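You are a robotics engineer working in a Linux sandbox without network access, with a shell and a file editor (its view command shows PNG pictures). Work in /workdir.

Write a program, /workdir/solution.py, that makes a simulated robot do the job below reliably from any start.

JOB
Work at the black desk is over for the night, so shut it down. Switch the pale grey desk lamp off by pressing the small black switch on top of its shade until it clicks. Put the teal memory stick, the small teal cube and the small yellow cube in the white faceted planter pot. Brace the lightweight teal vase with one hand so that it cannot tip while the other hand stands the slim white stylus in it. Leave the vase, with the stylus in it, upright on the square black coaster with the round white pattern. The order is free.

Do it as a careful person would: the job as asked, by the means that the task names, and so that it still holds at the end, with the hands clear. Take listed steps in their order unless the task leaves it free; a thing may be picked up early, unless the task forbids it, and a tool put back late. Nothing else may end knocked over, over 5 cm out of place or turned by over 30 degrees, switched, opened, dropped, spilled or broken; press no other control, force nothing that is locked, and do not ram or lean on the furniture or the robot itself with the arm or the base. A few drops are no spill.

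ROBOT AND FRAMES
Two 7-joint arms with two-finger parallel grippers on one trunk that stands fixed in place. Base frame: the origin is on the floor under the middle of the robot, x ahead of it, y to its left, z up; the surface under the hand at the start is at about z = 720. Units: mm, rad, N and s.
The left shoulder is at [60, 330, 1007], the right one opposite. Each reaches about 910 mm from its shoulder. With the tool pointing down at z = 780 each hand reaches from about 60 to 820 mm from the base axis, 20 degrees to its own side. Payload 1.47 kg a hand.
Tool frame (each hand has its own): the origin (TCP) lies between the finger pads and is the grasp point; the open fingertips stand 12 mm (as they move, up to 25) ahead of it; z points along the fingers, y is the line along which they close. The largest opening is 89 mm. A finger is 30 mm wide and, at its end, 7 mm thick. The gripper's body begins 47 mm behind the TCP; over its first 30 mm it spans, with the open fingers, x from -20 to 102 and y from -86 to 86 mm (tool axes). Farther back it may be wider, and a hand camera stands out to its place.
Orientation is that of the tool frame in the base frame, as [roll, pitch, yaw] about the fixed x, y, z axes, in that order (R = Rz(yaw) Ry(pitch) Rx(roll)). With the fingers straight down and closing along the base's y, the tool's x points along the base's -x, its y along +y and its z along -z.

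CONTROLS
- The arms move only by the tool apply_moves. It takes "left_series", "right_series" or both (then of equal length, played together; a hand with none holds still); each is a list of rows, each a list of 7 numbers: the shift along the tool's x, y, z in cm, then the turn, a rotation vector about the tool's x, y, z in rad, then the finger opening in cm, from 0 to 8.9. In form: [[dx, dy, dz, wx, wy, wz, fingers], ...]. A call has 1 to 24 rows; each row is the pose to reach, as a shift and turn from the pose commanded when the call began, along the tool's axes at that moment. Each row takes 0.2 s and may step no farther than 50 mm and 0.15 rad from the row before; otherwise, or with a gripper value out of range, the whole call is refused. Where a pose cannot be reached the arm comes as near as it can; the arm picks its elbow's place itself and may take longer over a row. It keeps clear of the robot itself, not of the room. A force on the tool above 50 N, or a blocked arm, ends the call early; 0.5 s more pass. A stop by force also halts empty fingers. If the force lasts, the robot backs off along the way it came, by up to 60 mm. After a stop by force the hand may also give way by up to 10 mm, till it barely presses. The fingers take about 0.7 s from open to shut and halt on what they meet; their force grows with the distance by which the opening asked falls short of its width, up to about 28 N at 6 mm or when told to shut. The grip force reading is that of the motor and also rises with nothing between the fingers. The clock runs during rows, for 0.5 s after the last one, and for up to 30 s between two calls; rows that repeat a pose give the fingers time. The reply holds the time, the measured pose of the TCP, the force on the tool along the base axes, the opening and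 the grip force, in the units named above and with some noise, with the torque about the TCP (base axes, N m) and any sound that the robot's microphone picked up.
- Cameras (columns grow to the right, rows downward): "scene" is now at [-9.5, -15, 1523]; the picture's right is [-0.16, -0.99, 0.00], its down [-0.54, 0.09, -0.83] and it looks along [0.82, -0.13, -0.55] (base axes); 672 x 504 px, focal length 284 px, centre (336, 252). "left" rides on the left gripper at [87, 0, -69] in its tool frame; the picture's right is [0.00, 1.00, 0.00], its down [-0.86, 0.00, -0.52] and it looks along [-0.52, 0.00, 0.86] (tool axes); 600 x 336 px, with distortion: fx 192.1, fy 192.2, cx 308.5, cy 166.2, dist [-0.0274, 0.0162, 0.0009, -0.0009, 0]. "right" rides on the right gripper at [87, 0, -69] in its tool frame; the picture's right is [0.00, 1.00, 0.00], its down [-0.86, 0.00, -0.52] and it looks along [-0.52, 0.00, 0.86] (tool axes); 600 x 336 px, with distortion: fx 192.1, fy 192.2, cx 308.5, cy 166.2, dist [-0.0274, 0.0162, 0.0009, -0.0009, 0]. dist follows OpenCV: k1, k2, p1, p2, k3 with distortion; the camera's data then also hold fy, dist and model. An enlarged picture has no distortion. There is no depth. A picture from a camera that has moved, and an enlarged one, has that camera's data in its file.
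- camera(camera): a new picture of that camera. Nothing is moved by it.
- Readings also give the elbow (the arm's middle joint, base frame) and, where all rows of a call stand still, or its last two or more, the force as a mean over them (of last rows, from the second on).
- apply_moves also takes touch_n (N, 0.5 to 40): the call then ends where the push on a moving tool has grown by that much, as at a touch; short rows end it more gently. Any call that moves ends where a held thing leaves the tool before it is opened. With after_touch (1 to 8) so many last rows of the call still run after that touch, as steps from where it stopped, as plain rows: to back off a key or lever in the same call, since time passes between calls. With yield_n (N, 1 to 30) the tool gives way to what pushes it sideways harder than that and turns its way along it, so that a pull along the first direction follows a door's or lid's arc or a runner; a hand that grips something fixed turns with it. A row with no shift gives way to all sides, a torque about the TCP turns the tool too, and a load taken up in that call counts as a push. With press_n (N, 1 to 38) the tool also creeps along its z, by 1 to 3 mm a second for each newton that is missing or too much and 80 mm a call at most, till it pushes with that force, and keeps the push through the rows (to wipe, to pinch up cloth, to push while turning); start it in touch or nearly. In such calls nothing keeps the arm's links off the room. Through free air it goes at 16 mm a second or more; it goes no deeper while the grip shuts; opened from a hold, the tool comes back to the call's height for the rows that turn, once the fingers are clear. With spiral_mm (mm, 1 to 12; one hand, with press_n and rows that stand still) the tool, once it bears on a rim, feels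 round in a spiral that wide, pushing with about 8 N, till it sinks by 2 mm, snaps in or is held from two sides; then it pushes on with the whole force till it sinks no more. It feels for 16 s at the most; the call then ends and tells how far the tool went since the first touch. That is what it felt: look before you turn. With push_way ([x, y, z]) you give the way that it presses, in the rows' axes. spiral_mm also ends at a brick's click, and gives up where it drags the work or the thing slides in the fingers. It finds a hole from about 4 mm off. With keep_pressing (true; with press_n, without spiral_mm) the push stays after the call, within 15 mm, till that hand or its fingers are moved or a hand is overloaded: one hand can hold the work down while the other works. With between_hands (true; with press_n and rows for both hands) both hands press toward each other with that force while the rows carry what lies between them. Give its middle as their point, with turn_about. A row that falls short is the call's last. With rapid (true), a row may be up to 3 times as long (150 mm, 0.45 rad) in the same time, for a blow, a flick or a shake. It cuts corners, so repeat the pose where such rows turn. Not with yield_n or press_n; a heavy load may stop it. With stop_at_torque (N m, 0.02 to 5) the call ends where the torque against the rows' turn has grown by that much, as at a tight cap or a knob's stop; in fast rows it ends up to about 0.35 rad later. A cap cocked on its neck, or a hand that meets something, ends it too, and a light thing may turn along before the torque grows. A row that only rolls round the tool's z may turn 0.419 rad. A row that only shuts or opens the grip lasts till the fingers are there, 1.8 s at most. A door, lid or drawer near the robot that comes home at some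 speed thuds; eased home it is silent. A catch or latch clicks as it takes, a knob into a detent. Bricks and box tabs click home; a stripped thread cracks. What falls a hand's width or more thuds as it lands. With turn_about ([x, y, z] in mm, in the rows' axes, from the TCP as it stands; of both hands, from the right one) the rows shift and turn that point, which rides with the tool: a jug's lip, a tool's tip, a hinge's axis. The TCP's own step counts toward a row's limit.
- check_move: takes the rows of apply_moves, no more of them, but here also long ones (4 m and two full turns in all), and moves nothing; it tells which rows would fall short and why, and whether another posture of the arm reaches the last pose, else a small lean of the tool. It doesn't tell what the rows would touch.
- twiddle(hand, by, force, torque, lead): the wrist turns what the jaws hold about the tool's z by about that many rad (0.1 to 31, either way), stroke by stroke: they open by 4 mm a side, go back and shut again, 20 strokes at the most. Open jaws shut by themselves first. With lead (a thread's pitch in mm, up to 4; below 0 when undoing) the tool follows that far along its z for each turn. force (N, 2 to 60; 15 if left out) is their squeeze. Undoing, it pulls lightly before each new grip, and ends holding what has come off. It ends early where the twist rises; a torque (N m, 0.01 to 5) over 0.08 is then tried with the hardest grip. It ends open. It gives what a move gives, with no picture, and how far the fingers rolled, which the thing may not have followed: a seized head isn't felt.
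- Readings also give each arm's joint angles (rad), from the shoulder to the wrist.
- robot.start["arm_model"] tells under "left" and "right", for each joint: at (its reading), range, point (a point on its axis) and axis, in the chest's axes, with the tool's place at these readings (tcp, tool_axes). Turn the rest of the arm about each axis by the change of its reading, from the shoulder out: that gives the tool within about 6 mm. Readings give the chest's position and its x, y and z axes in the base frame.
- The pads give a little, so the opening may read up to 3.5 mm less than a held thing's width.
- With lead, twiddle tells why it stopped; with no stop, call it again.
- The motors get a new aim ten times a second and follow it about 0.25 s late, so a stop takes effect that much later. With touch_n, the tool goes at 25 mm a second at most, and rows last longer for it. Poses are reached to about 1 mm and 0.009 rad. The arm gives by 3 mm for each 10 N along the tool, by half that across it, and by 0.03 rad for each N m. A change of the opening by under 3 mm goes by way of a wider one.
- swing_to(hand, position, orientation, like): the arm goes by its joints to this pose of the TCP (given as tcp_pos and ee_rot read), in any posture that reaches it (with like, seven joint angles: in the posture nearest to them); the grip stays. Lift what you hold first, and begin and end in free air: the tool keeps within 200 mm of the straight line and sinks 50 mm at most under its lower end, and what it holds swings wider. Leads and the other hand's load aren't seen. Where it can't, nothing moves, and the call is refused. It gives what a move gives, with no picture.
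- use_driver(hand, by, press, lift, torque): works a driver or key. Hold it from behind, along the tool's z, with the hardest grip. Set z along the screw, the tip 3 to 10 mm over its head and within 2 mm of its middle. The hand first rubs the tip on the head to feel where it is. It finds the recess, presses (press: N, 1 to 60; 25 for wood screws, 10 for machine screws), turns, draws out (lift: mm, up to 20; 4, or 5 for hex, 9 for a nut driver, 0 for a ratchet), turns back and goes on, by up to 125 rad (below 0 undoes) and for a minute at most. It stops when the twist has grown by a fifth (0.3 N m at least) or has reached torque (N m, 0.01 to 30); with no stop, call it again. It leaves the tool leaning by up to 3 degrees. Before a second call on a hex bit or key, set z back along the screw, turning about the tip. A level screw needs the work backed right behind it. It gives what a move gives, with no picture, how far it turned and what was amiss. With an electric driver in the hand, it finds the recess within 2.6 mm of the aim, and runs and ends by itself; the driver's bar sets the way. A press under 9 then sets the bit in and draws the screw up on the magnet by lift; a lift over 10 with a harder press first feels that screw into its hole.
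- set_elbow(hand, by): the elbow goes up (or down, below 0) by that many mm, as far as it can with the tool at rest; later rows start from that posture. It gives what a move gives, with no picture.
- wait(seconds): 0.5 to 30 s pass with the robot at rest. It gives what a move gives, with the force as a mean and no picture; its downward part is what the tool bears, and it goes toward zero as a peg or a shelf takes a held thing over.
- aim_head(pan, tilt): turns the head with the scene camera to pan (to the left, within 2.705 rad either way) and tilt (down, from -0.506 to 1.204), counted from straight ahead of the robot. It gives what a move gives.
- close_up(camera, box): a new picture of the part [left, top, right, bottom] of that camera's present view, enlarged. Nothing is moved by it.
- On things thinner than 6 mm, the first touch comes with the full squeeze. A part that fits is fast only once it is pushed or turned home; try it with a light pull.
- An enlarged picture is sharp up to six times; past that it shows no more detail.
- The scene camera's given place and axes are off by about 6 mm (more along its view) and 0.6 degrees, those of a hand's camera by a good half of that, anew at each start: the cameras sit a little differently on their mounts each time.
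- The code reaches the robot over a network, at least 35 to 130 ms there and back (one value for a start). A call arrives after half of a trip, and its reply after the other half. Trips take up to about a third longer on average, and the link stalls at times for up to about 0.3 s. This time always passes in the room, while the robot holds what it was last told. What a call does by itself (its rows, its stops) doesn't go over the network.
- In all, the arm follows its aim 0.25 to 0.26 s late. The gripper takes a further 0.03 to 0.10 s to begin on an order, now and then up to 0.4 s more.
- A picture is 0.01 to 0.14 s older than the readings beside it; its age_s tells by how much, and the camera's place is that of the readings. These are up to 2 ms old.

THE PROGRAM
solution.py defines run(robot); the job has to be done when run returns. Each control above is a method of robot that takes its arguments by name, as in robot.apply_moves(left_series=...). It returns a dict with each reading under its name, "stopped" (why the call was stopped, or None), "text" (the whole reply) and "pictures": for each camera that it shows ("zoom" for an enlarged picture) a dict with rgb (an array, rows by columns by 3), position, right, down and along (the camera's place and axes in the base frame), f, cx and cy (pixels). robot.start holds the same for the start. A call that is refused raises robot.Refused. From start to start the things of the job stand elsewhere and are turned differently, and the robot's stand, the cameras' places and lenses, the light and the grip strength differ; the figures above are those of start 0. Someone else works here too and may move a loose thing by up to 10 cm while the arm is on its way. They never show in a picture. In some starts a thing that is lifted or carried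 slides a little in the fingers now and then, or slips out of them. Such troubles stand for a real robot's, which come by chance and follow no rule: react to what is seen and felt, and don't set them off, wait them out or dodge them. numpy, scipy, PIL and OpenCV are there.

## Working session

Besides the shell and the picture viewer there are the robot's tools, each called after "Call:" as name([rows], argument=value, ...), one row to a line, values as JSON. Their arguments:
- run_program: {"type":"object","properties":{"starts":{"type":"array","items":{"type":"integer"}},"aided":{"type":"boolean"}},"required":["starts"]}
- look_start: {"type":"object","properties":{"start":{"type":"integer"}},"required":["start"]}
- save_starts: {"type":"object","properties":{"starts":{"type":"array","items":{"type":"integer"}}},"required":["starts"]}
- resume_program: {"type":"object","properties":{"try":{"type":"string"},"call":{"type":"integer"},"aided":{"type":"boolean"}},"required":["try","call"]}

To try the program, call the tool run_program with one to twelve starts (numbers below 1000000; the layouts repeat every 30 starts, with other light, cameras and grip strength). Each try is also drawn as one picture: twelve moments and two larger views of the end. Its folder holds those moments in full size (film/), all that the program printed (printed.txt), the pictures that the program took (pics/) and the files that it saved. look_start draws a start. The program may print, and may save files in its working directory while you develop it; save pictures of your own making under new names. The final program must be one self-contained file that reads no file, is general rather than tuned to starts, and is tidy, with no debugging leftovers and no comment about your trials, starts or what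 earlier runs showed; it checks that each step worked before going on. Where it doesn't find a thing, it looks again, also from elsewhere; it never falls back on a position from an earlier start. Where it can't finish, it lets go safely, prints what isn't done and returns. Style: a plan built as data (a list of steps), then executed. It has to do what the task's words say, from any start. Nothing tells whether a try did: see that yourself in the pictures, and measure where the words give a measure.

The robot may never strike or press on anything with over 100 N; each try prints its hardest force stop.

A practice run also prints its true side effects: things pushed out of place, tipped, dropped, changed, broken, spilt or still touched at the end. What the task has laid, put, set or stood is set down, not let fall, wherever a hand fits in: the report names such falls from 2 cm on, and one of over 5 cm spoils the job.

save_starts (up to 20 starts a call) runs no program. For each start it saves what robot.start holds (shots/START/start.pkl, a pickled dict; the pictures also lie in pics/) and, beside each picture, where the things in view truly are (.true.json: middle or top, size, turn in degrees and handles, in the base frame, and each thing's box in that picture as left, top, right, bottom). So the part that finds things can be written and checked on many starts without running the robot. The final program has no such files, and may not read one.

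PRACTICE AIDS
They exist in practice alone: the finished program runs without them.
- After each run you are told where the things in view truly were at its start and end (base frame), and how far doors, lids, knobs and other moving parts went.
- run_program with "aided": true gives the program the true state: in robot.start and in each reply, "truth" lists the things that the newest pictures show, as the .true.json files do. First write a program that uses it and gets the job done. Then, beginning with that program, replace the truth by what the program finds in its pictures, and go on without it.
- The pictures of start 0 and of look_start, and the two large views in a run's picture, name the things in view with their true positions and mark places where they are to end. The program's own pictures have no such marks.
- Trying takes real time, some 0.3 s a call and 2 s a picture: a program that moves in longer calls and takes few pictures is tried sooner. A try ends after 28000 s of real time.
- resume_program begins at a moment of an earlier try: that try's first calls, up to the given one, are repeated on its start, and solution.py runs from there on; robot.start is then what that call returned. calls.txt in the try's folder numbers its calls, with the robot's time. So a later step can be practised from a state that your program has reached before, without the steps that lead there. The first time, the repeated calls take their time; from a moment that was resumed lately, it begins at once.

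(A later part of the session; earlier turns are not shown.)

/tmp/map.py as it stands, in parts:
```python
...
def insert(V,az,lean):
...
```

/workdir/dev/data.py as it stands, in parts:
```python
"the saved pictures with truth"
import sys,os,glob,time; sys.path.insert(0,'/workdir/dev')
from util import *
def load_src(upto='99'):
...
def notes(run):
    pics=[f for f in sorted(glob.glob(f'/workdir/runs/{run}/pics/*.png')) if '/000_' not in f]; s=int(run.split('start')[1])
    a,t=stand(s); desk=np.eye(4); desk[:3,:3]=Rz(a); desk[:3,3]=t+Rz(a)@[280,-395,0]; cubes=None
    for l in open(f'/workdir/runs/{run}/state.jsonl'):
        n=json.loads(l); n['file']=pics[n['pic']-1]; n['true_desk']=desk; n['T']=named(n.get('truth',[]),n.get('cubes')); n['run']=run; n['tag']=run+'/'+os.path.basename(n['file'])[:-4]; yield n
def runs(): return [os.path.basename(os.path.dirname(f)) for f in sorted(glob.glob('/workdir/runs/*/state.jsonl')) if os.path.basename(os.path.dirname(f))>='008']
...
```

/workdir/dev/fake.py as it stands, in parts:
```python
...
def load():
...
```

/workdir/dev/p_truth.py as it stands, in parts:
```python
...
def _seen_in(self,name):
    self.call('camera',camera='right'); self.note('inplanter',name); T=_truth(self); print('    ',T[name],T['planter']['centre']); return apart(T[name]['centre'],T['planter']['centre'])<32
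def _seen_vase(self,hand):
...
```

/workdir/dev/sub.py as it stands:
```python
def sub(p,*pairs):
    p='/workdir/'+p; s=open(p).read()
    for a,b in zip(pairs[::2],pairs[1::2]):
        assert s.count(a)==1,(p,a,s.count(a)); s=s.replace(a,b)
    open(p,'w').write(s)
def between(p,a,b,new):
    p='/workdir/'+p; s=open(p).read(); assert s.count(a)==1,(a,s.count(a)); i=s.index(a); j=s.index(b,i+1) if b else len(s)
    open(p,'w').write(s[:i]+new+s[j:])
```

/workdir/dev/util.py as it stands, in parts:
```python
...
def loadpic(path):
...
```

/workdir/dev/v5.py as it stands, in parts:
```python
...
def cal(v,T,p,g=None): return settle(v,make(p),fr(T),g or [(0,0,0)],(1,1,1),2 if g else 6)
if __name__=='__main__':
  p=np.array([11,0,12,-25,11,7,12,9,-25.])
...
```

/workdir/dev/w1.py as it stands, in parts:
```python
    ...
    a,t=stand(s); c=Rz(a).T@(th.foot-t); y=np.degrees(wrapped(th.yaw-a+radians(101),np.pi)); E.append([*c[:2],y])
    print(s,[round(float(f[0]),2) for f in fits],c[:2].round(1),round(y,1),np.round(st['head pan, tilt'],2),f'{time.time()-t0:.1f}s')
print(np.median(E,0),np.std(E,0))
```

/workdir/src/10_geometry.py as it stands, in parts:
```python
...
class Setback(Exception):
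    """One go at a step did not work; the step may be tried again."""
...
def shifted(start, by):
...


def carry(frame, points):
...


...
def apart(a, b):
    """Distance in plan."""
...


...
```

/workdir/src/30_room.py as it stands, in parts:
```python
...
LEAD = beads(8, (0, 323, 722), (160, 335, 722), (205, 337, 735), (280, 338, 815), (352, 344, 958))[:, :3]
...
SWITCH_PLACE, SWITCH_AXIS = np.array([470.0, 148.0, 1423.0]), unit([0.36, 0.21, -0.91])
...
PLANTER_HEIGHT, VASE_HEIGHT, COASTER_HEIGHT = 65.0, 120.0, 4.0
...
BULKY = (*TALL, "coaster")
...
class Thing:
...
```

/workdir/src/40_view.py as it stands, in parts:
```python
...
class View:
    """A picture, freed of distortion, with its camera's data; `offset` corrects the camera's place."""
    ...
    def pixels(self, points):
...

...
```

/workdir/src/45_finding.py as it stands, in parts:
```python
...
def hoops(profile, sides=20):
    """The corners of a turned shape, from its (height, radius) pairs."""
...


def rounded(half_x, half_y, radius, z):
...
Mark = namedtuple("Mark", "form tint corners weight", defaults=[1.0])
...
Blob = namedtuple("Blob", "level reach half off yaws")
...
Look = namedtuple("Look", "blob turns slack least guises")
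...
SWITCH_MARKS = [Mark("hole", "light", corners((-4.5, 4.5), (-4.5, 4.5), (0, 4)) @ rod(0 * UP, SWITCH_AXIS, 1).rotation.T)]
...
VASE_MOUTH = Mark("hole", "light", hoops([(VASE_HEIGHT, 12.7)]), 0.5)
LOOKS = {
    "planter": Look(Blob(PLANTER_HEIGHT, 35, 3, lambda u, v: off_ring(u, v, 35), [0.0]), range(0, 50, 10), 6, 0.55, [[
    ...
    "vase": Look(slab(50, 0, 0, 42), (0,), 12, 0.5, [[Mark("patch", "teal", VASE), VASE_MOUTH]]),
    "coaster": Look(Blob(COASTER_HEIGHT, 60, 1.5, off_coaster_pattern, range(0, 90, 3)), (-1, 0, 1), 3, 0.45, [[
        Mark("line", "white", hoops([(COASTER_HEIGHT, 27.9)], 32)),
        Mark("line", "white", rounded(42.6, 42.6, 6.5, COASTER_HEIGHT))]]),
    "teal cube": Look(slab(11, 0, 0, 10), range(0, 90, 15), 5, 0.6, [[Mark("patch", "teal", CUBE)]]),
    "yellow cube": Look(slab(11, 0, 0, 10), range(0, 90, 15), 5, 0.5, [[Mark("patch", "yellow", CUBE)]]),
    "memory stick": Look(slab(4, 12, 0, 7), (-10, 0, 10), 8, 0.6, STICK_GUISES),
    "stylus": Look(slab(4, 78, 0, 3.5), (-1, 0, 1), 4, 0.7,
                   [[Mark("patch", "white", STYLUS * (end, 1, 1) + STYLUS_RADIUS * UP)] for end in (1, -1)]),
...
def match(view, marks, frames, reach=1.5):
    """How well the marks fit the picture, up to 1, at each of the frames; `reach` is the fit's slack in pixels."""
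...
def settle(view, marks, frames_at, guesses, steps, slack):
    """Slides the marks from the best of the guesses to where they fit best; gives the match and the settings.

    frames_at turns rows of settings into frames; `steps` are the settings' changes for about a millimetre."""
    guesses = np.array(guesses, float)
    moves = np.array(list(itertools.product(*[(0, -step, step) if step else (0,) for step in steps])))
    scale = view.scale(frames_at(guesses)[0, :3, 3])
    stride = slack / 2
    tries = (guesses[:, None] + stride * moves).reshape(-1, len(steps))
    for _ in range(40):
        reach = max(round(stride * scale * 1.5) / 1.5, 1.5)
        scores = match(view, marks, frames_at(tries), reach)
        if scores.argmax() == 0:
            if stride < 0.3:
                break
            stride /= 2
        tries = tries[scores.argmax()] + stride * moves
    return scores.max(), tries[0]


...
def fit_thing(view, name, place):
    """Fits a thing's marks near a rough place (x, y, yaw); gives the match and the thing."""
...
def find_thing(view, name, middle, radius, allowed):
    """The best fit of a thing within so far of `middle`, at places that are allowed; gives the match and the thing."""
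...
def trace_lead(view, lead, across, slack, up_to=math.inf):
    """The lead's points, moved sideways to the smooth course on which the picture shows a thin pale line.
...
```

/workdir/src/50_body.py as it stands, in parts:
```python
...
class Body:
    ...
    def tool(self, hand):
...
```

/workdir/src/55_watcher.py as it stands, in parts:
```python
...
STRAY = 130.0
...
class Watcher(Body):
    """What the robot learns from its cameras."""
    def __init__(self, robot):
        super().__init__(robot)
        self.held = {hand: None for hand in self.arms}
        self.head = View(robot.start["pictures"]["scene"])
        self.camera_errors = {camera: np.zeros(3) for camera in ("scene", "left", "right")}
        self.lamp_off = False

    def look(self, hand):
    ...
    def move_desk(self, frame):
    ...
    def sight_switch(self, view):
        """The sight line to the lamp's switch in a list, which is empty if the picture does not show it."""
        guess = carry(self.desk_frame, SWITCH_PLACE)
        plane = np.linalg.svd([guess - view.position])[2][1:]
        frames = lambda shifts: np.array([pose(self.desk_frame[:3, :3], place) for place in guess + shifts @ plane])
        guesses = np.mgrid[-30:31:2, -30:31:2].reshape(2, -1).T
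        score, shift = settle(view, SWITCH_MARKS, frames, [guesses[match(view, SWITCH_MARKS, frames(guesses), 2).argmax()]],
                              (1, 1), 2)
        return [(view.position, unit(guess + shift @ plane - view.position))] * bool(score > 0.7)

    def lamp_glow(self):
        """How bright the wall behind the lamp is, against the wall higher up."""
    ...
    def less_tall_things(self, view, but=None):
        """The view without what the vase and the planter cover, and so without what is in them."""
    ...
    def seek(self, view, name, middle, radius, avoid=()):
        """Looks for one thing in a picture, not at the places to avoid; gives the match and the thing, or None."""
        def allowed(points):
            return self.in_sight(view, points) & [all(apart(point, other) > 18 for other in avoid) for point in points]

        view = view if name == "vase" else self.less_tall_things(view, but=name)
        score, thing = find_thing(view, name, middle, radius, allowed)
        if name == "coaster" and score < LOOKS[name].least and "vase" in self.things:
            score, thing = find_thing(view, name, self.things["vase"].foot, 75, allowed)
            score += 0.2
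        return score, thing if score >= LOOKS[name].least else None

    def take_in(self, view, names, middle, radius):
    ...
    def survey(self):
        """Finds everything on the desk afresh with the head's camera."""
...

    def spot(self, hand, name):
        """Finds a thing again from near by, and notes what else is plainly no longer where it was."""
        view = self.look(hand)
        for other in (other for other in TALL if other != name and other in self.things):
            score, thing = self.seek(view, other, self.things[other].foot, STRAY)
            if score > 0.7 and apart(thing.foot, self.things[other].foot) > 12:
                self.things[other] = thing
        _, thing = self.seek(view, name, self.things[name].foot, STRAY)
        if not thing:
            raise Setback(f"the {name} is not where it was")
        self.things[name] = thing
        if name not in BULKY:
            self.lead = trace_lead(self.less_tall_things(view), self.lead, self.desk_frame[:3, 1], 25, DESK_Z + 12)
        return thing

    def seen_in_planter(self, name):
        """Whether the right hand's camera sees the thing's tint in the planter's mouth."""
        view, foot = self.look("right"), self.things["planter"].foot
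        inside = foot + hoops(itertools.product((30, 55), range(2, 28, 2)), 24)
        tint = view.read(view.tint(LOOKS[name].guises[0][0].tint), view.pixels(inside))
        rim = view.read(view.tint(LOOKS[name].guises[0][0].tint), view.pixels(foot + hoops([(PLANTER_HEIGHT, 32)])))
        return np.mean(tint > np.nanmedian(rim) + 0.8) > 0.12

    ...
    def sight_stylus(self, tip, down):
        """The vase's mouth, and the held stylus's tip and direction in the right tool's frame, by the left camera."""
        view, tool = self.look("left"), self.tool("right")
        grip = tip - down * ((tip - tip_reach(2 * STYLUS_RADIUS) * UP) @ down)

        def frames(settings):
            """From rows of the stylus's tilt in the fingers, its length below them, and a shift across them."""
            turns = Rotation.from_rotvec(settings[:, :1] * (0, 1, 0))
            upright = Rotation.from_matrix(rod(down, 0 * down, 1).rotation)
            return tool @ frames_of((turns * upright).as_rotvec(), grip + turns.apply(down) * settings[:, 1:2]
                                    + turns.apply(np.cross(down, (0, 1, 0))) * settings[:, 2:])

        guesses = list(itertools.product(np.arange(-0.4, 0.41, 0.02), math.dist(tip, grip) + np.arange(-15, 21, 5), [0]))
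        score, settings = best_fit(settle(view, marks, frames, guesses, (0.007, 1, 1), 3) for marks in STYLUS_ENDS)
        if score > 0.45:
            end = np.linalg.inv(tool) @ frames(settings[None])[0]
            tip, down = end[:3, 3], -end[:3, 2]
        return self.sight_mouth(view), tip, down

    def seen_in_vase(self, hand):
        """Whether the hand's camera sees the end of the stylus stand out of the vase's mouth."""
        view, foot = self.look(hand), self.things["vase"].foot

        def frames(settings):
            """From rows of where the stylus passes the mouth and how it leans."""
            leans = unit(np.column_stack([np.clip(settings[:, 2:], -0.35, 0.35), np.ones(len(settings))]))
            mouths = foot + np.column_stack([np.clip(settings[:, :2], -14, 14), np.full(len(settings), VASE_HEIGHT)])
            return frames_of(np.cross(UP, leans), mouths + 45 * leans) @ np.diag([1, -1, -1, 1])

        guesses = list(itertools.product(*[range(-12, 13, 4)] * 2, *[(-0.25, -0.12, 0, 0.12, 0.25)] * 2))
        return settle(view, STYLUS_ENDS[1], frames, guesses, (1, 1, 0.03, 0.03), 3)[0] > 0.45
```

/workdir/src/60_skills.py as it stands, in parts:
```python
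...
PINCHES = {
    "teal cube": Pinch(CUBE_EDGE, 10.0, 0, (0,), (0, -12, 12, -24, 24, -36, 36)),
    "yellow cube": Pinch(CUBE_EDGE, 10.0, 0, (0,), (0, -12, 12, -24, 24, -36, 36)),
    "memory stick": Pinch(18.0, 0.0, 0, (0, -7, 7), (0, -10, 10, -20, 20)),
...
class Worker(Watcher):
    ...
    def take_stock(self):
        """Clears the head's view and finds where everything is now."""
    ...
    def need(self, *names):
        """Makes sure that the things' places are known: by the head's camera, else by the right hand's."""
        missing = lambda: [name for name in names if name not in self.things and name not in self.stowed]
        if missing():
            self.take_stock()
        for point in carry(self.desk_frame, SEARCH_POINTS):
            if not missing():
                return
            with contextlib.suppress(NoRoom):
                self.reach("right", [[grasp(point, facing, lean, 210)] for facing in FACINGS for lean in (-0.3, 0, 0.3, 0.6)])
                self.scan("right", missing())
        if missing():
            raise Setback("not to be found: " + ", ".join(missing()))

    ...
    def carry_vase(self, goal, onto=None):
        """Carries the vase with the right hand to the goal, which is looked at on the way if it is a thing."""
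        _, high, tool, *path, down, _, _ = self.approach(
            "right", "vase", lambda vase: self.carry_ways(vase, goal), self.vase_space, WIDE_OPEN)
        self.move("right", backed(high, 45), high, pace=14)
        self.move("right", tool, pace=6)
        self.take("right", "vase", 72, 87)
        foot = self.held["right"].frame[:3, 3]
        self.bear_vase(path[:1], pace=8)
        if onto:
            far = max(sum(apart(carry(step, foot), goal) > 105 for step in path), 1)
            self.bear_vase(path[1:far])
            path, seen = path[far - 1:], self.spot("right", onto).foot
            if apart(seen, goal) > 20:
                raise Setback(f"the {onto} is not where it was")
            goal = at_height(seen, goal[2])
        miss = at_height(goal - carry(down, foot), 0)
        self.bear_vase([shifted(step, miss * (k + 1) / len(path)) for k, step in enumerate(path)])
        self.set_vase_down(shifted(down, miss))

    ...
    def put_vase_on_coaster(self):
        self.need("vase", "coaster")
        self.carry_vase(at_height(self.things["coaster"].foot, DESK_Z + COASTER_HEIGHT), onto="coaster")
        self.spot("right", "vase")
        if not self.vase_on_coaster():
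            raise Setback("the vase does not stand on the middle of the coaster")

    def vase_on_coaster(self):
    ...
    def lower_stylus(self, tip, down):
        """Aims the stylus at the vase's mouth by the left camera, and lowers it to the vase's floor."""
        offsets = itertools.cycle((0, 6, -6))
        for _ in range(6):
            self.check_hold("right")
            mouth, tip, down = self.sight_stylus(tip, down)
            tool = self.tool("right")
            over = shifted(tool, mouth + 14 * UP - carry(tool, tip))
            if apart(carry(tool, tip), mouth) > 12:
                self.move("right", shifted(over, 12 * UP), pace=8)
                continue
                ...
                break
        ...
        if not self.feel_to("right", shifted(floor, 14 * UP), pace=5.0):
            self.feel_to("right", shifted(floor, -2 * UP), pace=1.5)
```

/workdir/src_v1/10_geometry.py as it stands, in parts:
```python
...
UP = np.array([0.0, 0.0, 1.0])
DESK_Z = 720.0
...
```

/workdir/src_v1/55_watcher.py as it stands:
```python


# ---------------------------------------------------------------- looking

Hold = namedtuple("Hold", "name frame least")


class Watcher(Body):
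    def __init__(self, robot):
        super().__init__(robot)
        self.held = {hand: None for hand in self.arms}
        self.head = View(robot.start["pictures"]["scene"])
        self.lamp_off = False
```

```bash
cd /workdir && python3 - <<'E'
import sys; sys.path.insert(0,'/workdir/dev')
from sub import *
between('src/55_watcher.py','    def spot(self','    def seen_in_planter','''    def glance(self, hand, name):
        """Looks for a thing from near by, and notes what else is plainly no longer where it was. Gives it or None."""
        view = self.look(hand)
        held = [hold.name for hold in self.held.values() if hold]
        for other in (other for other in TALL if other in self.things and other not in (name, *held)):
            score, thing = self.seek(view, other, self.things[other].foot, STRAY)
            if score > 0.7 and apart(thing.foot, self.things[other].foot) > 12:
                self.things[other] = thing
        if name not in BULKY:
            self.lead = trace_lead(self.less_tall_things(view), self.lead, self.desk_frame[:3, 1], 25, DESK_Z + 12)
        return self.seek(view, name, self.things[name].foot, STRAY)[1]

    def spot(self, hand, name):
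        """Finds a thing again from near by."""
        thing = self.glance(hand, name)
        if not thing:
            raise Setback(f"the {name} is not where it was")
        self.things[name] = thing
        return thing

''')
sub('src/60_skills.py','''            path, seen = path[far - 1:], self.spot("right", onto).foot
''','''            self.things["vase"] = Thing("vase", carry(self.tool("right"), foot))
            path, seen = path[far - 1:], (self.glance("right", onto) or self.things[onto]).foot
''','''        self.spot("right", "vase")
        if not self.vase_on_coaster():''','''        self.take_stock()
        self.need("vase", "coaster")
        if not self.vase_on_coaster():''')
E
cat > dev/w3.py <<'E'
"replay the Watcher on saved pictures"
from data import *
S=load_src('55'); globals().update(S)
def watcher(n):
    s=int(n['run'].split('start')[1]); st=pickle.load(open(f'/workdir/shots/{s%30}/start.pkl','rb'))
    class R: start=st
    w=Watcher(R); w.readings.update({k:v for k,v in n.items() if k.startswith(('left','right'))}); w.move_desk(n['true_desk']); w.stowed=set(n['stowed'])
    w.things={k:Thing(k,v[:3],v[3]) for k,v in n['things'].items()}
    w.look=w.look_closely=lambda *a: View(loadpic(n['file'])); return w
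def err(n,name,th):
    t=n['T'].get(name); return f"{name.replace('memory ','')[:6]}({th.foot[0]-t['centre'][0]:.0f},{th.foot[1]-t['centre'][1]:.0f})" if t else name+'?'
seek0=Watcher.seek; SC=[]
def seek(self,v,name,*a):
    r=seek0(self,v,name,*a); SC.append(f"{name.replace('memory ','')[:3]}{r[0]:.2f}"+('' if r[1] else '-')); return r
Watcher.seek=seek
if __name__=='__main__':
 kinds=sys.argv[1:]
 for run in runs():
  for n in notes(run):
    k=n['what'][0]
    if k not in kinds: continue
    w=watcher(n); t0=time.time(); SC.clear(); out=''
    if k=='switch':
        l=w.sight_switch(w.look()); g=carry(n['true_desk'],SWITCH_PLACE); out=[(p+d*((g-p)@d)-g).round(1) for p,d in l]
    if k=='glow': out=w.lamp_glow()
    if k=='survey': w.survey(); out=' '.join(err(n,a,b) for a,b in w.things.items())+f' stowed {len(w.stowed)}/{len(n["stowed"])}'
    if k=='spot':
        if n['what'][2] not in w.things: continue
        old=dict(w.things); th=w.glance(*n['what'][1:]); out=(err(n,n['what'][2],th) if th else 'NONE '+n['what'][2])+' '+' '.join('moved '+err(n,a,b) for a,b in w.things.items() if b is not old[a])
    if k=='inplanter': out={a:w.seen_in_planter(a) for a in('teal cube','yellow cube')},n['what'][1]
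    if k=='invase': out=w.seen_in_vase('left')
    if k=='hanging':
        m,tip,down=w.sight_stylus(np.array(n['what'][1]),np.array(n['what'][2])); out=(m-n['T']['vase']['centre']).round(1),(carry(w.tool('right'),tip)-n['T']['stylus']['centre']).round(1),(tip-n['what'][1]).round(1),(down-n['what'][2]).round(3)
    print(n['tag'][4:],f'{time.time()-t0:.1f}s',out,' '.join(SC))
E
cd dev; python3 -W ignore w3.py switch glow inplanter invase hanging; python3 -W ignore w3.py survey
```

```text
start0/004_right 0.1s [array([0.9, 2.7, 0.7])] 
start0/006_right 0.1s [array([-1.1,  3. ,  0.5])] 
start0/009_right 0.0s 0.9605825 
start0/015_right 0.0s 0.6758846 
start0/036_right 0.1s ({'teal cube': np.True_, 'yellow cube': np.False_}, 'teal cube') 
start0/054_right 0.1s ({'teal cube': np.False_, 'yellow cube': np.True_}, 'yellow cube') 
start0/072_right 0.1s ({'teal cube': np.True_, 'yellow cube': np.False_}, 'memory stick') 
start0/103_left 1.4s (array([ 4.2,  0.8, 60. ]), array([ -0.4,   1.1, -79.3]), array([4.1, 0. , 1.1]), array([ 0., -0.,  0.])) 
start0/018_zoom 6.4s vase(14,-14) plante(10,-12) coaste(14,-13) stylus(12,-14) yellow(12,-13) teal c(11,-14) stick(11,-14) stowed 0/0 vas0.98 pla0.91 coa0.98 sty0.97 yel0.82 tea0.97 sti0.97
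start0/001_zoom 6.7s vase(14,-14) plante(11,-12) coaste(14,-13) stylus(11,-15) yellow(11,-13) teal c(11,-14) stick(11,-14) stowed 0/0 vas0.98 pla0.92 coa0.96 sty0.97 yel0.81 tea0.97 sti0.93
start31/020_zoom 6.6s vase(-2,6) plante(-2,4) coaste(-3,4) stylus(-2,4) yellow(-1,5) teal c(-0,4) stick(1,4) stowed 0/0 vas0.98 pla0.95 coa0.96 sty0.93 yel0.88 tea0.94 sti0.92
start31/067_zoom 7.2s vase(-2,5) plante(-3,4) coaste(-3,3) stylus(-1,4) stick(1,4) stowed 2/2 vas0.98 pla0.96 coa0.96 sty0.90 yel0.24- tea0.39- sti0.84
start31/080_zoom 6.0s vase(-2,5) plante(-3,4) coaste(-3,4) stylus(-0,4) stick(1,4) stowed 2/2 vas0.98 pla0.96 coa0.96 sty0.90 yel0.24- tea0.40- sti0.83
start31/092_zoom 6.1s vase(-2,5) plante(-3,4) coaste(-3,3) stylus(-0,4) stick(0,5) stowed 2/2 vas0.98 pla0.96 coa0.96 sty0.90 yel0.24- tea0.41- sti0.84
start31/121_zoom 6.4s vase(0,4) plante(-2,4) coaste(-3,3) stylus(398,49) stick(0,5) stowed 2/2 vas0.97 pla0.96 coa0.96 sty0.90 yel0.23- tea0.45- sti0.84
start31/158_zoom 7.1s vase(2,3) plante(-3,4) coaste(-3,4) stick(-2,4) stowed 2/2 vas0.95 pla0.97 coa0.96 sty0.59- yel0.26- tea0.45- sti0.85
start31/167_zoom 7.0s vase(1,4) plante(-3,4) coaste(-3,3) stick(1,4) stowed 2/2 vas0.94 pla0.97 coa0.96 sty0.65- yel0.24- tea0.49- sti0.85
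start31/191_zoom 7.8s vase(-1,2) plante(-2,4) coaste(-2,4) stick(1,4) stowed 2/2 vas0.97 pla0.97 coa0.47 sty0.64- yel0.24- tea0.49- sti0.84
start31/205_zoom 7.1s vase(-1,3) plante(-3,4) coaste(-2,4) stick(0,4) stowed 2/2 vas0.97 pla0.97 coa0.47 sty0.63- yel0.25- tea0.49- sti0.84
start31/217_zoom 7.8s vase(-1,2) plante(-3,4) coaste(-3,3) stick(0,4) stowed 2/2 vas0.97 pla0.97 coa0.45 sty0.64- yel0.24- tea0.49- sti0.84
start31/228_zoom 7.6s vase(-1,3) plante(-2,4) coaste(-2,4) stick(1,5) stowed 2/2 vas0.97 pla0.97 coa0.47 sty0.64- yel0.25- tea0.49- sti0.84
start31/255_zoom 6.9s vase(-1,6) plante(-3,4) coaste(-3,4) stick(0,5) stowed 2/2 vas0.98 pla0.97 coa0.96 sty0.65- yel0.25- tea0.49- sti0.86
start31/281_zoom 6.3s vase(-2,5) plante(-2,4) coaste(-3,3) stick(1,4) stowed 2/2 vas0.98 pla0.97 coa0.96 sty0.57- yel0.26- tea0.50- sti0.85
start31/292_zoom 6.4s vase(-3,6) plante(-3,4) coaste(-3,3) stick(1,4) stowed 2/2 vas0.98 pla0.97 coa0.96 sty0.56- yel0.24- tea0.49- sti0.85
start31/314_zoom 8.2s vase(-1,2) plante(-3,4) coaste(-3,4) stick(0,4) stowed 2/2 vas0.97 pla0.97 coa0.51 sty0.56- yel0.25- tea0.50- sti0.85
start31/325_zoom 7.5s vase(-1,3) plante(-3,4) coaste(-3,4) stick(1,4) stowed 2/2 vas0.97 pla0.97 coa0.50 sty0.55- yel0.23- tea0.49- sti0.85
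start31/335_zoom 7.2s vase(-1,2) plante(-3,4) coaste(-3,4) stick(0,4) stowed 2/2 vas0.97 pla0.97 coa0.50 sty0.57- yel0.25- tea0.49- sti0.85
start31/346_zoom 6.4s vase(-1,2) plante(-3,4) coaste(-3,4) stick(1,5) stowed 2/2 vas0.97 pla0.97 coa0.50 sty0.65- yel0.26- tea0.50- sti0.84
start31/371_zoom 4.5s vase(-3,6) plante(-2,4) coaste(-3,3) stick(1,5) stowed 2/2 vas0.98 pla0.97 coa0.96 sty0.59- yel0.24- tea0.49- sti0.84
start31/397_zoom 4.2s vase(-2,5) plante(-2,4) coaste(-3,4) stick(1,5) stowed 2/2 vas0.98 pla0.97 coa0.96 sty0.58- yel0.23- tea0.50- sti0.85
start31/407_zoom 4.0s vase(-2,5) plante(-2,4) coaste(-3,4) stick(1,5) stowed 2/2 vas0.98 pla0.97 coa0.96 sty0.58- yel0.24- tea0.50- sti0.85
start31/428_zoom 4.3s vase(-1,3) plante(-2,4) coaste(-3,4) stick(1,4) stowed 2/2 vas0.97 pla0.97 coa0.51 sty0.59- yel0.24- tea0.50- sti0.84
start47/018_zoom 4.4s vase(-1,6) plante(-2,7) coaste(1,8) stylus(-2,6) yellow(1,8) teal c(-3,8) stick(0,6) stowed 0/0 vas0.98 pla0.92 coa0.95 sty0.98 yel0.81 tea0.95 sti0.96
start47/155_zoom 5.2s vase(-2,7) plante(-2,6) stowed 4/4 vas0.79 pla0.93 coa0.30- sty0.46- yel0.23- tea0.39- sti0.41-
start47/177_zoom 5.8s vase(5,7) plante(-1,7) coaste(1,8) stowed 4/4 vas0.69 pla0.95 coa0.52 sty0.46- yel0.24- tea0.40- sti0.41-
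start59/019_zoom 5.8s vase(2,5) plante(1,1) coaste(-0,2) stylus(2,3) yellow(2,3) teal c(4,1) stick(5,-0) stowed 0/0 vas0.96 pla0.94 coa0.97 sty0.96 yel0.81 tea0.95 sti0.95
start59/137_zoom 4.7s vase(1,0) plante(1,1) coaste(-0,2) stowed 4/4 vas0.81 pla0.97 coa0.97 sty0.54- yel0.21- tea0.30- sti0.43-
start59/160_zoom 5.9s vase(3,-1) plante(1,2) stowed 4/4 vas0.78 pla0.97 coa0.42- sty0.51- yel0.25- tea0.29- sti0.44-Traceback (most recent call last):
  File "/workdir/dev/w3.py", line 31, in <module>
    if k=='invase': out=w.seen_in_vase('left')
                        ~~~~~~~~~~~~~~^^^^^^^^
  File "src", line 1154, in seen_in_vase
  File "src", line 729, in settle
  File "src", line 708, in match
  File "src", line 592, in read
  File "src", line 592, in <genexpr>
cv2.error: OpenCV(4.12.0) /io/opencv/modules/imgproc/src/imgwarp.cpp:1713: error: (-215:Assertion failed) dst.cols < SHRT_MAX && dst.rows < SHRT_MAX && src.cols < SHRT_MAX && src.rows < SHRT_MAX in function 'remap'
```

```bash
cd /workdir && python3 - <<'E'
import sys; sys.path.insert(0,'/workdir/dev')
from sub import *
sub('src/45_finding.py','''    stride = slack / 2
''','''    stride = slack / 2
    guesses = guesses[np.argsort(-match(view, marks, frames_at(guesses), max(round(slack * scale / 2), 1.5)))[:6]]
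''','''    "coaster": Look(Blob(COASTER_HEIGHT, 60, 1.5, off_coaster_pattern, range(0, 90, 3)), (-1, 0, 1), 3, 0.45, [[
        Mark("line", "white", hoops([(COASTER_HEIGHT, 27.9)], 32)),
        Mark("line", "white", rounded(42.6, 42.6, 6.5, COASTER_HEIGHT))]]),
''','''    "coaster": Look(COASTER_BLOB, (-1, 0, 1), 3, 0.42, [[COASTER_RING, COASTER_BORDER]]),
    "covered coaster": Look(COASTER_BLOB, (-1, 0, 1), 3, 0.36, [[COASTER_BORDER]]),
''','''LOOKS = {''','''COASTER_RING = Mark("line", "white", hoops([(COASTER_HEIGHT, 27.9)], 32))
COASTER_BORDER = Mark("line", "white", rounded(42.6, 42.6, 6.5, COASTER_HEIGHT))
COASTER_BLOB = Blob(COASTER_HEIGHT, 60, 1.5, off_coaster_pattern, range(0, 90, 3))
LOOKS = {''','(-1, 0, 1), 4, 0.7,','(-1, 0, 1), 4, 0.75,')
sub('src/55_watcher.py','''        if name == "coaster" and score < LOOKS[name].least and "vase" in self.things:
            score, thing = find_thing(view, name, self.things["vase"].foot, 75, allowed)
            score += 0.2
        return score, thing if score >= LOOKS[name].least else None
''','''        if score < LOOKS[name].least and name == "coaster" and "vase" in self.things:
            score, thing = find_thing(view, "covered coaster", self.things["vase"].foot, 60, allowed)
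        return score, Thing(name, thing.foot, thing.yaw) if thing and score >= LOOKS[thing.name].least else None
''','''        score, shift = settle(view, SWITCH_MARKS, frames, [guesses[match(view, SWITCH_MARKS, frames(guesses), 2).argmax()]],
                              (1, 1), 2)
''','''        score, shift = settle(view, SWITCH_MARKS, frames, guesses, (1, 1), 2)
''')
sub('src/60_skills.py','shifted(floor, -2 * UP), pace=1.5','shifted(floor, -5 * UP), pace=1.5')
E
cat > dev/w4.py <<'E'
from w3 import *
import w3
s0=settle
def st(*a):
    r=s0(*a); SC.append(f'{r[0]:.2f}'); return r
S['settle']=st
for run in runs():
  for n in notes(run):
    k=n['what'][0]; w=watcher(n); SC.clear(); t0=time.time()
    if k=='switch': out=len(w.sight_switch(w.look()))
    elif k=='invase' or n['what'][:2]==['spot','left']: out=k,w.seen_in_vase('left')
    elif k=='hanging':
        m,tip,down=w.sight_stylus(np.array(n['what'][1]),np.array(n['what'][2])); out=(m-n['T']['vase']['centre']).round(1),(carry(w.tool('right'),tip)-n['T']['stylus']['centre']).round(1),(tip-n['what'][1]).round(1),(down-n['what'][2]).round(3)
    elif (k=='survey' or n['what'][:3]==['spot','right','vase']) and not(run=='010_start31' and 60<n['pic'] or 37<n['pic']<45):
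        v=w.look(); sc,w.things['vase']=seek0(w,v,'vase',np.array(n['T']['vase']['centre']),40)
        if not w.things['vase']: print(n['tag'],'no vase',sc); continue
        sc,th=find_thing(w.less_tall_things(v),'covered coaster',w.things['vase'].foot,60,lambda p:np.ones(len(p),bool)); SC.clear()
        out='cov %.2f'%sc,th and err(n,'coaster',th),round(apart(n['T']['vase']['centre'],n['T']['coaster']['centre']))
    else: continue
    print(n['tag'][4:],f'{time.time()-t0:.1f}s',out,' '.join(SC))
E
cd dev; python3 -W ignore w4.py; python3 -W ignore w3.py spot | grep -v "start31/[1-4][5-9]\|start31/[2-4]"
```

```text
start0/004_right 0.1s 1 0.95
start0/006_right 0.1s 1 0.94
start0/018_zoom 0.3s ('cov 0.19', 'coaste(-22,-97)', 138) 
start0/075_right 0.3s ('cov 0.16', 'coaste(-33,-81)', 138) 
start0/084_right 0.3s ('cov 0.32', 'coaste(-187,117)', 180) 
start0/100_left 0.1s ('spot', np.True_) 0.51
start0/103_left 0.1s (array([ 4.2,  0.8, 60. ]), array([ -0.4,   1.1, -79.3]), array([4.1, 0. , 1.1]), array([ 0., -0.,  0.])) 0.84 0.94 1.00
start0/113_left 0.1s ('invase', np.True_) 0.92
start0/117_right 0.3s ('cov 0.24', 'coaste(-209,114)', 179) 
start0/001_zoom 0.3s ('cov 0.25', 'coaste(-70,-152)', 138) 
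start31/005_right 0.1s 1 0.91
start31/007_right 0.1s 1 0.88
start31/020_zoom 0.4s ('cov 0.06', 'coaste(-135,13)', 191) 
start31/067_zoom 0.3s ('cov 0.10', 'coaste(-215,13)', 191) 
start31/080_zoom 0.3s ('cov 0.08', 'coaste(-189,14)', 191) 
start31/092_zoom 0.3s ('cov 0.08', 'coaste(-220,12)', 191) 
start31/096_right 0.3s ('cov 0.08', 'coaste(-241,-1)', 191) 
start31/121_zoom 0.3s ('cov 0.11', 'coaste(-268,152)', 312) 
start31/135_left 0.1s ('spot', np.True_) 0.47
start31/139_left 0.1s (array([ 3.4,  2.1, 60. ]), array([ 36.6,  68.6, 862. ]), array([-10.8,  -0. , -34.5]), array([-0.023,  0.   , -0.208])) 0.55 0.51 1.00
start31/158_zoom 0.3s ('cov 0.02', 'coaste(-245,222)', 317) 
start31/167_zoom 0.4s ('cov 0.21', 'coaste(-188,260)', 318) 
start31/171_right 0.4s ('cov 0.06', 'coaste(-260,153)', 318) 
start31/186_right 0.4s ('cov 0.09', 'coaste(-8,9)', 1) 
start31/191_zoom 0.4s ('cov 0.47', 'coaste(-3,3)', 1) 
start31/205_zoom 0.4s ('cov 0.48', 'coaste(-3,3)', 1) 
start31/217_zoom 0.4s ('cov 0.47', 'coaste(-3,3)', 1) 
start31/228_zoom 0.5s ('cov 0.49', 'coaste(-2,4)', 1) 
start31/232_right 0.4s ('cov 0.14', 'coaste(0,12)', 1) 
start31/296_right 0.4s ('cov 0.14', 'coaste(-220,-81)', 259) 
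start31/309_right 0.4s ('cov 0.62', 'coaste(-4,-2)', 3) 
start31/314_zoom 0.4s ('cov 0.56', 'coaste(-4,4)', 3) 
start31/325_zoom 0.4s ('cov 0.55', 'coaste(-4,4)', 3) 
start31/335_zoom 0.3s ('cov 0.56', 'coaste(-3,4)', 3) 
start31/346_zoom 0.3s ('cov 0.56', 'coaste(-3,4)', 3) 
start31/349_right 0.3s ('cov 0.20', 'coaste(-5,11)', 3) 
start31/371_zoom 0.4s ('cov 0.25', 'coaste(-235,-121)', 227) 
start31/375_right 0.4s ('cov 0.32', 'coaste(-234,-119)', 227) 
start31/397_zoom 0.4s ('cov 0.23', 'coaste(-228,-104)', 259) 
start47/005_right 0.1s 1 0.94
start47/007_right 0.1s 1 0.93
start47/018_zoom 0.5s ('cov 0.03', 'coaste(-245,-122)', 284) 
start47/091_right 0.5s ('cov 0.14', 'coaste(-178,-135)', 284) 
start47/118_left 0.1s ('spot', np.True_) 0.54
start47/122_left 0.2s (array([-5., -2., 60.]), array([ -6.4,  -4.6, -77.6]), array([ 3.6,  0. , -7.9]), array([-0.005, -0.   , -0.028])) 0.73 0.74 1.00
start47/132_left 0.1s ('invase', np.True_) 0.70
start47/138_right 0.3s ('cov 0.31', 'coaste(-355,66)', 303) 
start47/155_zoom 0.3s ('cov 0.20', 'coaste(-115,16)', 102) 
start47/158_right 0.3s ('cov 0.37', 'coaste(-52,71)', 102) 
start47/171_right 0.3s ('cov 0.26', 'coaste(0,54)', 1) 
start47/177_zoom 0.3s ('cov 0.63', 'coaste(0,8)', 1) 
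start59/004_right 0.1s 1 0.93
start59/006_right 0.1s 1 0.93
start59/019_zoom 0.3s ('cov 0.22', 'coaste(-341,3)', 282) 
start59/075_right 0.3s ('cov 0.25', 'coaste(-272,46)', 282) 
start59/105_left 0.1s ('spot', np.True_) 0.55
start59/108_left 0.1s (array([ 3.5,  0.6, 60. ]), array([  2.5,   4.5, -78. ]), array([4.5, 0. , 5.1]), array([0.   , 0.   , 0.014])) 0.87 0.62 1.00
start59/119_left 0.1s ('invase', np.True_) 0.91
start59/125_right 0.3s ('cov 0.38', 'coaste(-64,187)', 209) 
start59/137_zoom 0.3s ('cov 0.36', 'coaste(-1,144)', 173) 
start59/140_right 0.3s ('cov 0.35', 'coaste(-2,113)', 173) 
start59/154_right 0.4s ('cov 0.29', 'coaste(-29,34)', 2) 
start59/160_zoom 0.5s ('cov 0.29', 'coaste(-22,20)', 2) 
start0/020_right 1.1s teal c(-3,-2)  vas0.33- pla0.22- tea0.98
start0/028_right 0.8s plante(-0,3)  vas0.66 pla0.96
start0/038_right 1.2s yellow(1,3)  vas0.22- pla0.46- yel0.78
start0/045_right 0.9s plante(0,3)  vas0.68 pla0.96
start0/056_right 1.7s stick(2,-1)  vas0.14- pla0.78 sti0.98
start0/066_right 0.7s plante(0,3)  vas0.72 pla0.88
start0/075_right 0.8s vase(0,3)  pla0.96 vas0.98
start0/084_right 0.9s vase(0,3)  pla0.79 vas0.98
start0/087_right 2.0s stylus(2,-2)  vas0.38- pla0.18- sty1.00
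start0/100_left 1.0s vase(4,-0)  pla0.61 vas0.97
start0/117_right 1.0s vase(-3,1)  pla0.96 vas0.87
start0/123_right 1.7s coaste(-1,1)  vas0.45- pla0.96 coa0.66
start31/022_right 1.2s teal c(2,-3)  vas0.50- pla0.41- tea0.93
start31/030_right 0.9s plante(-3,-2)  vas0.47- pla0.91
start31/040_right 1.2s yellow(2,-3)  vas0.43- pla0.10- yel0.79
start31/047_right 1.0s plante(-1,-3)  vas0.41- pla0.74
start31/056_right 1.7s stick(2,4)  vas0.20- pla0.81 sti0.93
start31/070_right 1.9s stick(1,-4)  vas0.78 pla0.65 sti0.90
start31/082_right 1.8s stick(1,-4)  vas0.75 pla0.66 sti0.89
start31/096_right 0.9s vase(-4,-1)  pla0.76 vas0.96
start31/112_right 1.9s stylus(-2,3)  vas0.43- pla0.11- sty0.94
start31/124_right 2.2s stylus(1,4)  vas0.39- pla0.31- sty0.91
start31/135_left 0.9s vase(4,0)  pla0.77 vas0.89
start47/021_right 1.4s teal c(-2,2)  vas0.47- pla0.79 tea0.92
start47/028_right 1.0s plante(1,3)  vas0.49- pla0.85
start47/038_right 1.2s yellow(3,0)  vas0.10- pla0.63 yel0.70
start47/045_right 0.9s plante(2,-1)  vas0.13- pla0.89
start47/055_right 1.9s stick(-3,-0)  vas0.32- pla0.82 sti0.94
start47/070_right 1.9s stick(-2,-1)  vas0.33- pla0.60 sti0.96
start47/078_right 0.9s plante(-3,0)  vas0.43- pla0.79
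start47/091_right 1.0s vase(-1,4)  pla0.25- vas0.97
start47/107_right 2.2s stylus(-2,-3)  vas0.24- pla0.87 sty1.00
start47/118_left 0.8s vase(-5,-3)  pla0.74 vas0.91
start47/138_right 0.9s vase(-4,-0)  pla0.53- vas0.88
start47/144_right 2.0s NONE coaster  vas0.22- pla0.28- coa0.09-
start47/158_right 0.9s vase(-5,-1)  pla0.74 vas0.73
start47/164_right 1.8s NONE coaster  vas0.18- pla0.15- coa0.00-
start47/171_right 0.9s vase(-2,3)  pla0.15- vas0.78
start59/021_right 1.2s teal c(1,-1)  vas0.47- pla0.54- tea0.95
start59/029_right 0.9s plante(1,-0)  vas0.37- pla0.90
start59/038_right 1.1s yellow(-0,-2)  vas0.36- pla0.67 yel0.80
start59/045_right 0.9s plante(2,-0)  vas0.93 pla0.87
start59/055_right 1.5s stick(2,1)  vas0.08- pla0.75 sti0.90
start59/064_right 0.8s plante(1,-1)  vas0.41- pla0.78
start59/075_right 0.8s vase(1,2)  pla0.53- vas0.96
start59/090_right 2.0s stylus(1,2)  vas0.20- pla0.45- sty1.00
start59/105_left 1.2s vase(4,-2)  pla0.89 vas0.96
start59/125_right 1.1s vase(0,-2)  pla0.43- vas0.81
start59/140_right 0.8s vase(-2,1)  pla0.84 vas0.82
start59/147_right 1.1s coaste(-2,1)  vas0.19- pla0.18- coa0.46
start59/154_right 0.9s vase(0,-1)  pla0.17- vas0.80
```

```bash
cd /workdir && python3 - <<'E'
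import sys; sys.path.insert(0,'/workdir/dev')
from sub import *
sub('src/55_watcher.py','''        if score < LOOKS[name].least and name == "coaster" and "vase" in self.things:
            score, thing = find_thing(view, "covered coaster", self.things["vase"].foot, 60, allowed)
        return score, Thing(name, thing.foot, thing.yaw) if thing and score >= LOOKS[thing.name].least else None
''','''        if score >= LOOKS[name].least:
            self.last_coaster = thing if name == "coaster" else self.last_coaster
            return score, thing
        if name == "coaster" and self.last_coaster:
            score, thing = fit_thing(view, "covered coaster", (*self.last_coaster.foot[:2], self.last_coaster.yaw))
            if score >= LOOKS[thing.name].least and apart(thing.foot, self.last_coaster.foot) < 10:
                return score, Thing(name, thing.foot, thing.yaw)
        return score, None
''','''        self.lamp_off = False
''','''        self.lamp_off, self.last_coaster = False, None
''','if score > 0.45:','if score > 0.62:','3)[0] > 0.45','3)[0] > 0.6')
sub('src/45_finding.py','Look(COASTER_BLOB, (-1, 0, 1), 3, 0.36,','Look(COASTER_BLOB, (-1, 0, 1), 4, 0.25,')
E
cat > dev/w5.py <<'E'
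from w3 import *
ims=[]
for run in runs():
  last=None
  for n in notes(run):
    if n['what'][0]!='survey' or run=='010_start31' and n['pic'] not in(5,17,24,26,30,48,57) or run[:3]=='009': continue
    w=watcher(n); w.last_coaster=last; SC.clear(); w.survey(); last=w.last_coaster; print(n['tag'],[err(n,a,b) for a,b in w.things.items() if a=='coaster'],SC[2])
    v=w.look(); im=np.clip(v.rgb*1.3,0,255).astype(np.uint8)
    for p in v.pixels(w.lead)[::2]: cv2.circle(im,tuple(p.round().astype(int)),1,(255,0,255),-1)
    for p in v.pixels(carry(w.desk_frame,LEAD))[::4]: cv2.circle(im,tuple(p.round().astype(int)),0,(255,255,0),-1)
    ims.append(im[:,100:550])
ims+=[ims[0]*0]*(-len(ims)%4)
Image.fromarray(np.vstack([np.hstack(ims[k:k+4]) for k in range(0,len(ims),4)])).save('/workdir/pics/m.png')
E
cd dev; python3 -W ignore w5.py
```

```text
008_start0/018_zoom ['coaste(14,-13)'] coa0.98
010_start31/020_zoom ['coaste(-3,4)'] coa0.96
010_start31/092_zoom ['coaste(-3,3)'] coa0.96
010_start31/158_zoom ['coaste(-3,4)'] coa0.96
010_start31/167_zoom ['coaste(-3,3)'] coa0.96
010_start31/191_zoom ['coaste(-3,3)'] coa0.51
010_start31/314_zoom ['coaste(-3,4)'] coa0.60
010_start31/371_zoom ['coaste(-3,3)'] coa0.96
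010_start47/018_zoom ['coaste(1,8)'] coa0.95
010_start47/155_zoom ['coaste(1,7)'] coa0.49
010_start47/177_zoom ['coaste(0,8)'] coa0.63
010_start59/019_zoom ['coaste(-0,2)'] coa0.97
010_start59/137_zoom ['coaste(-0,2)'] coa0.97
010_start59/160_zoom ['coaste(1,1)'] coa0.66
```

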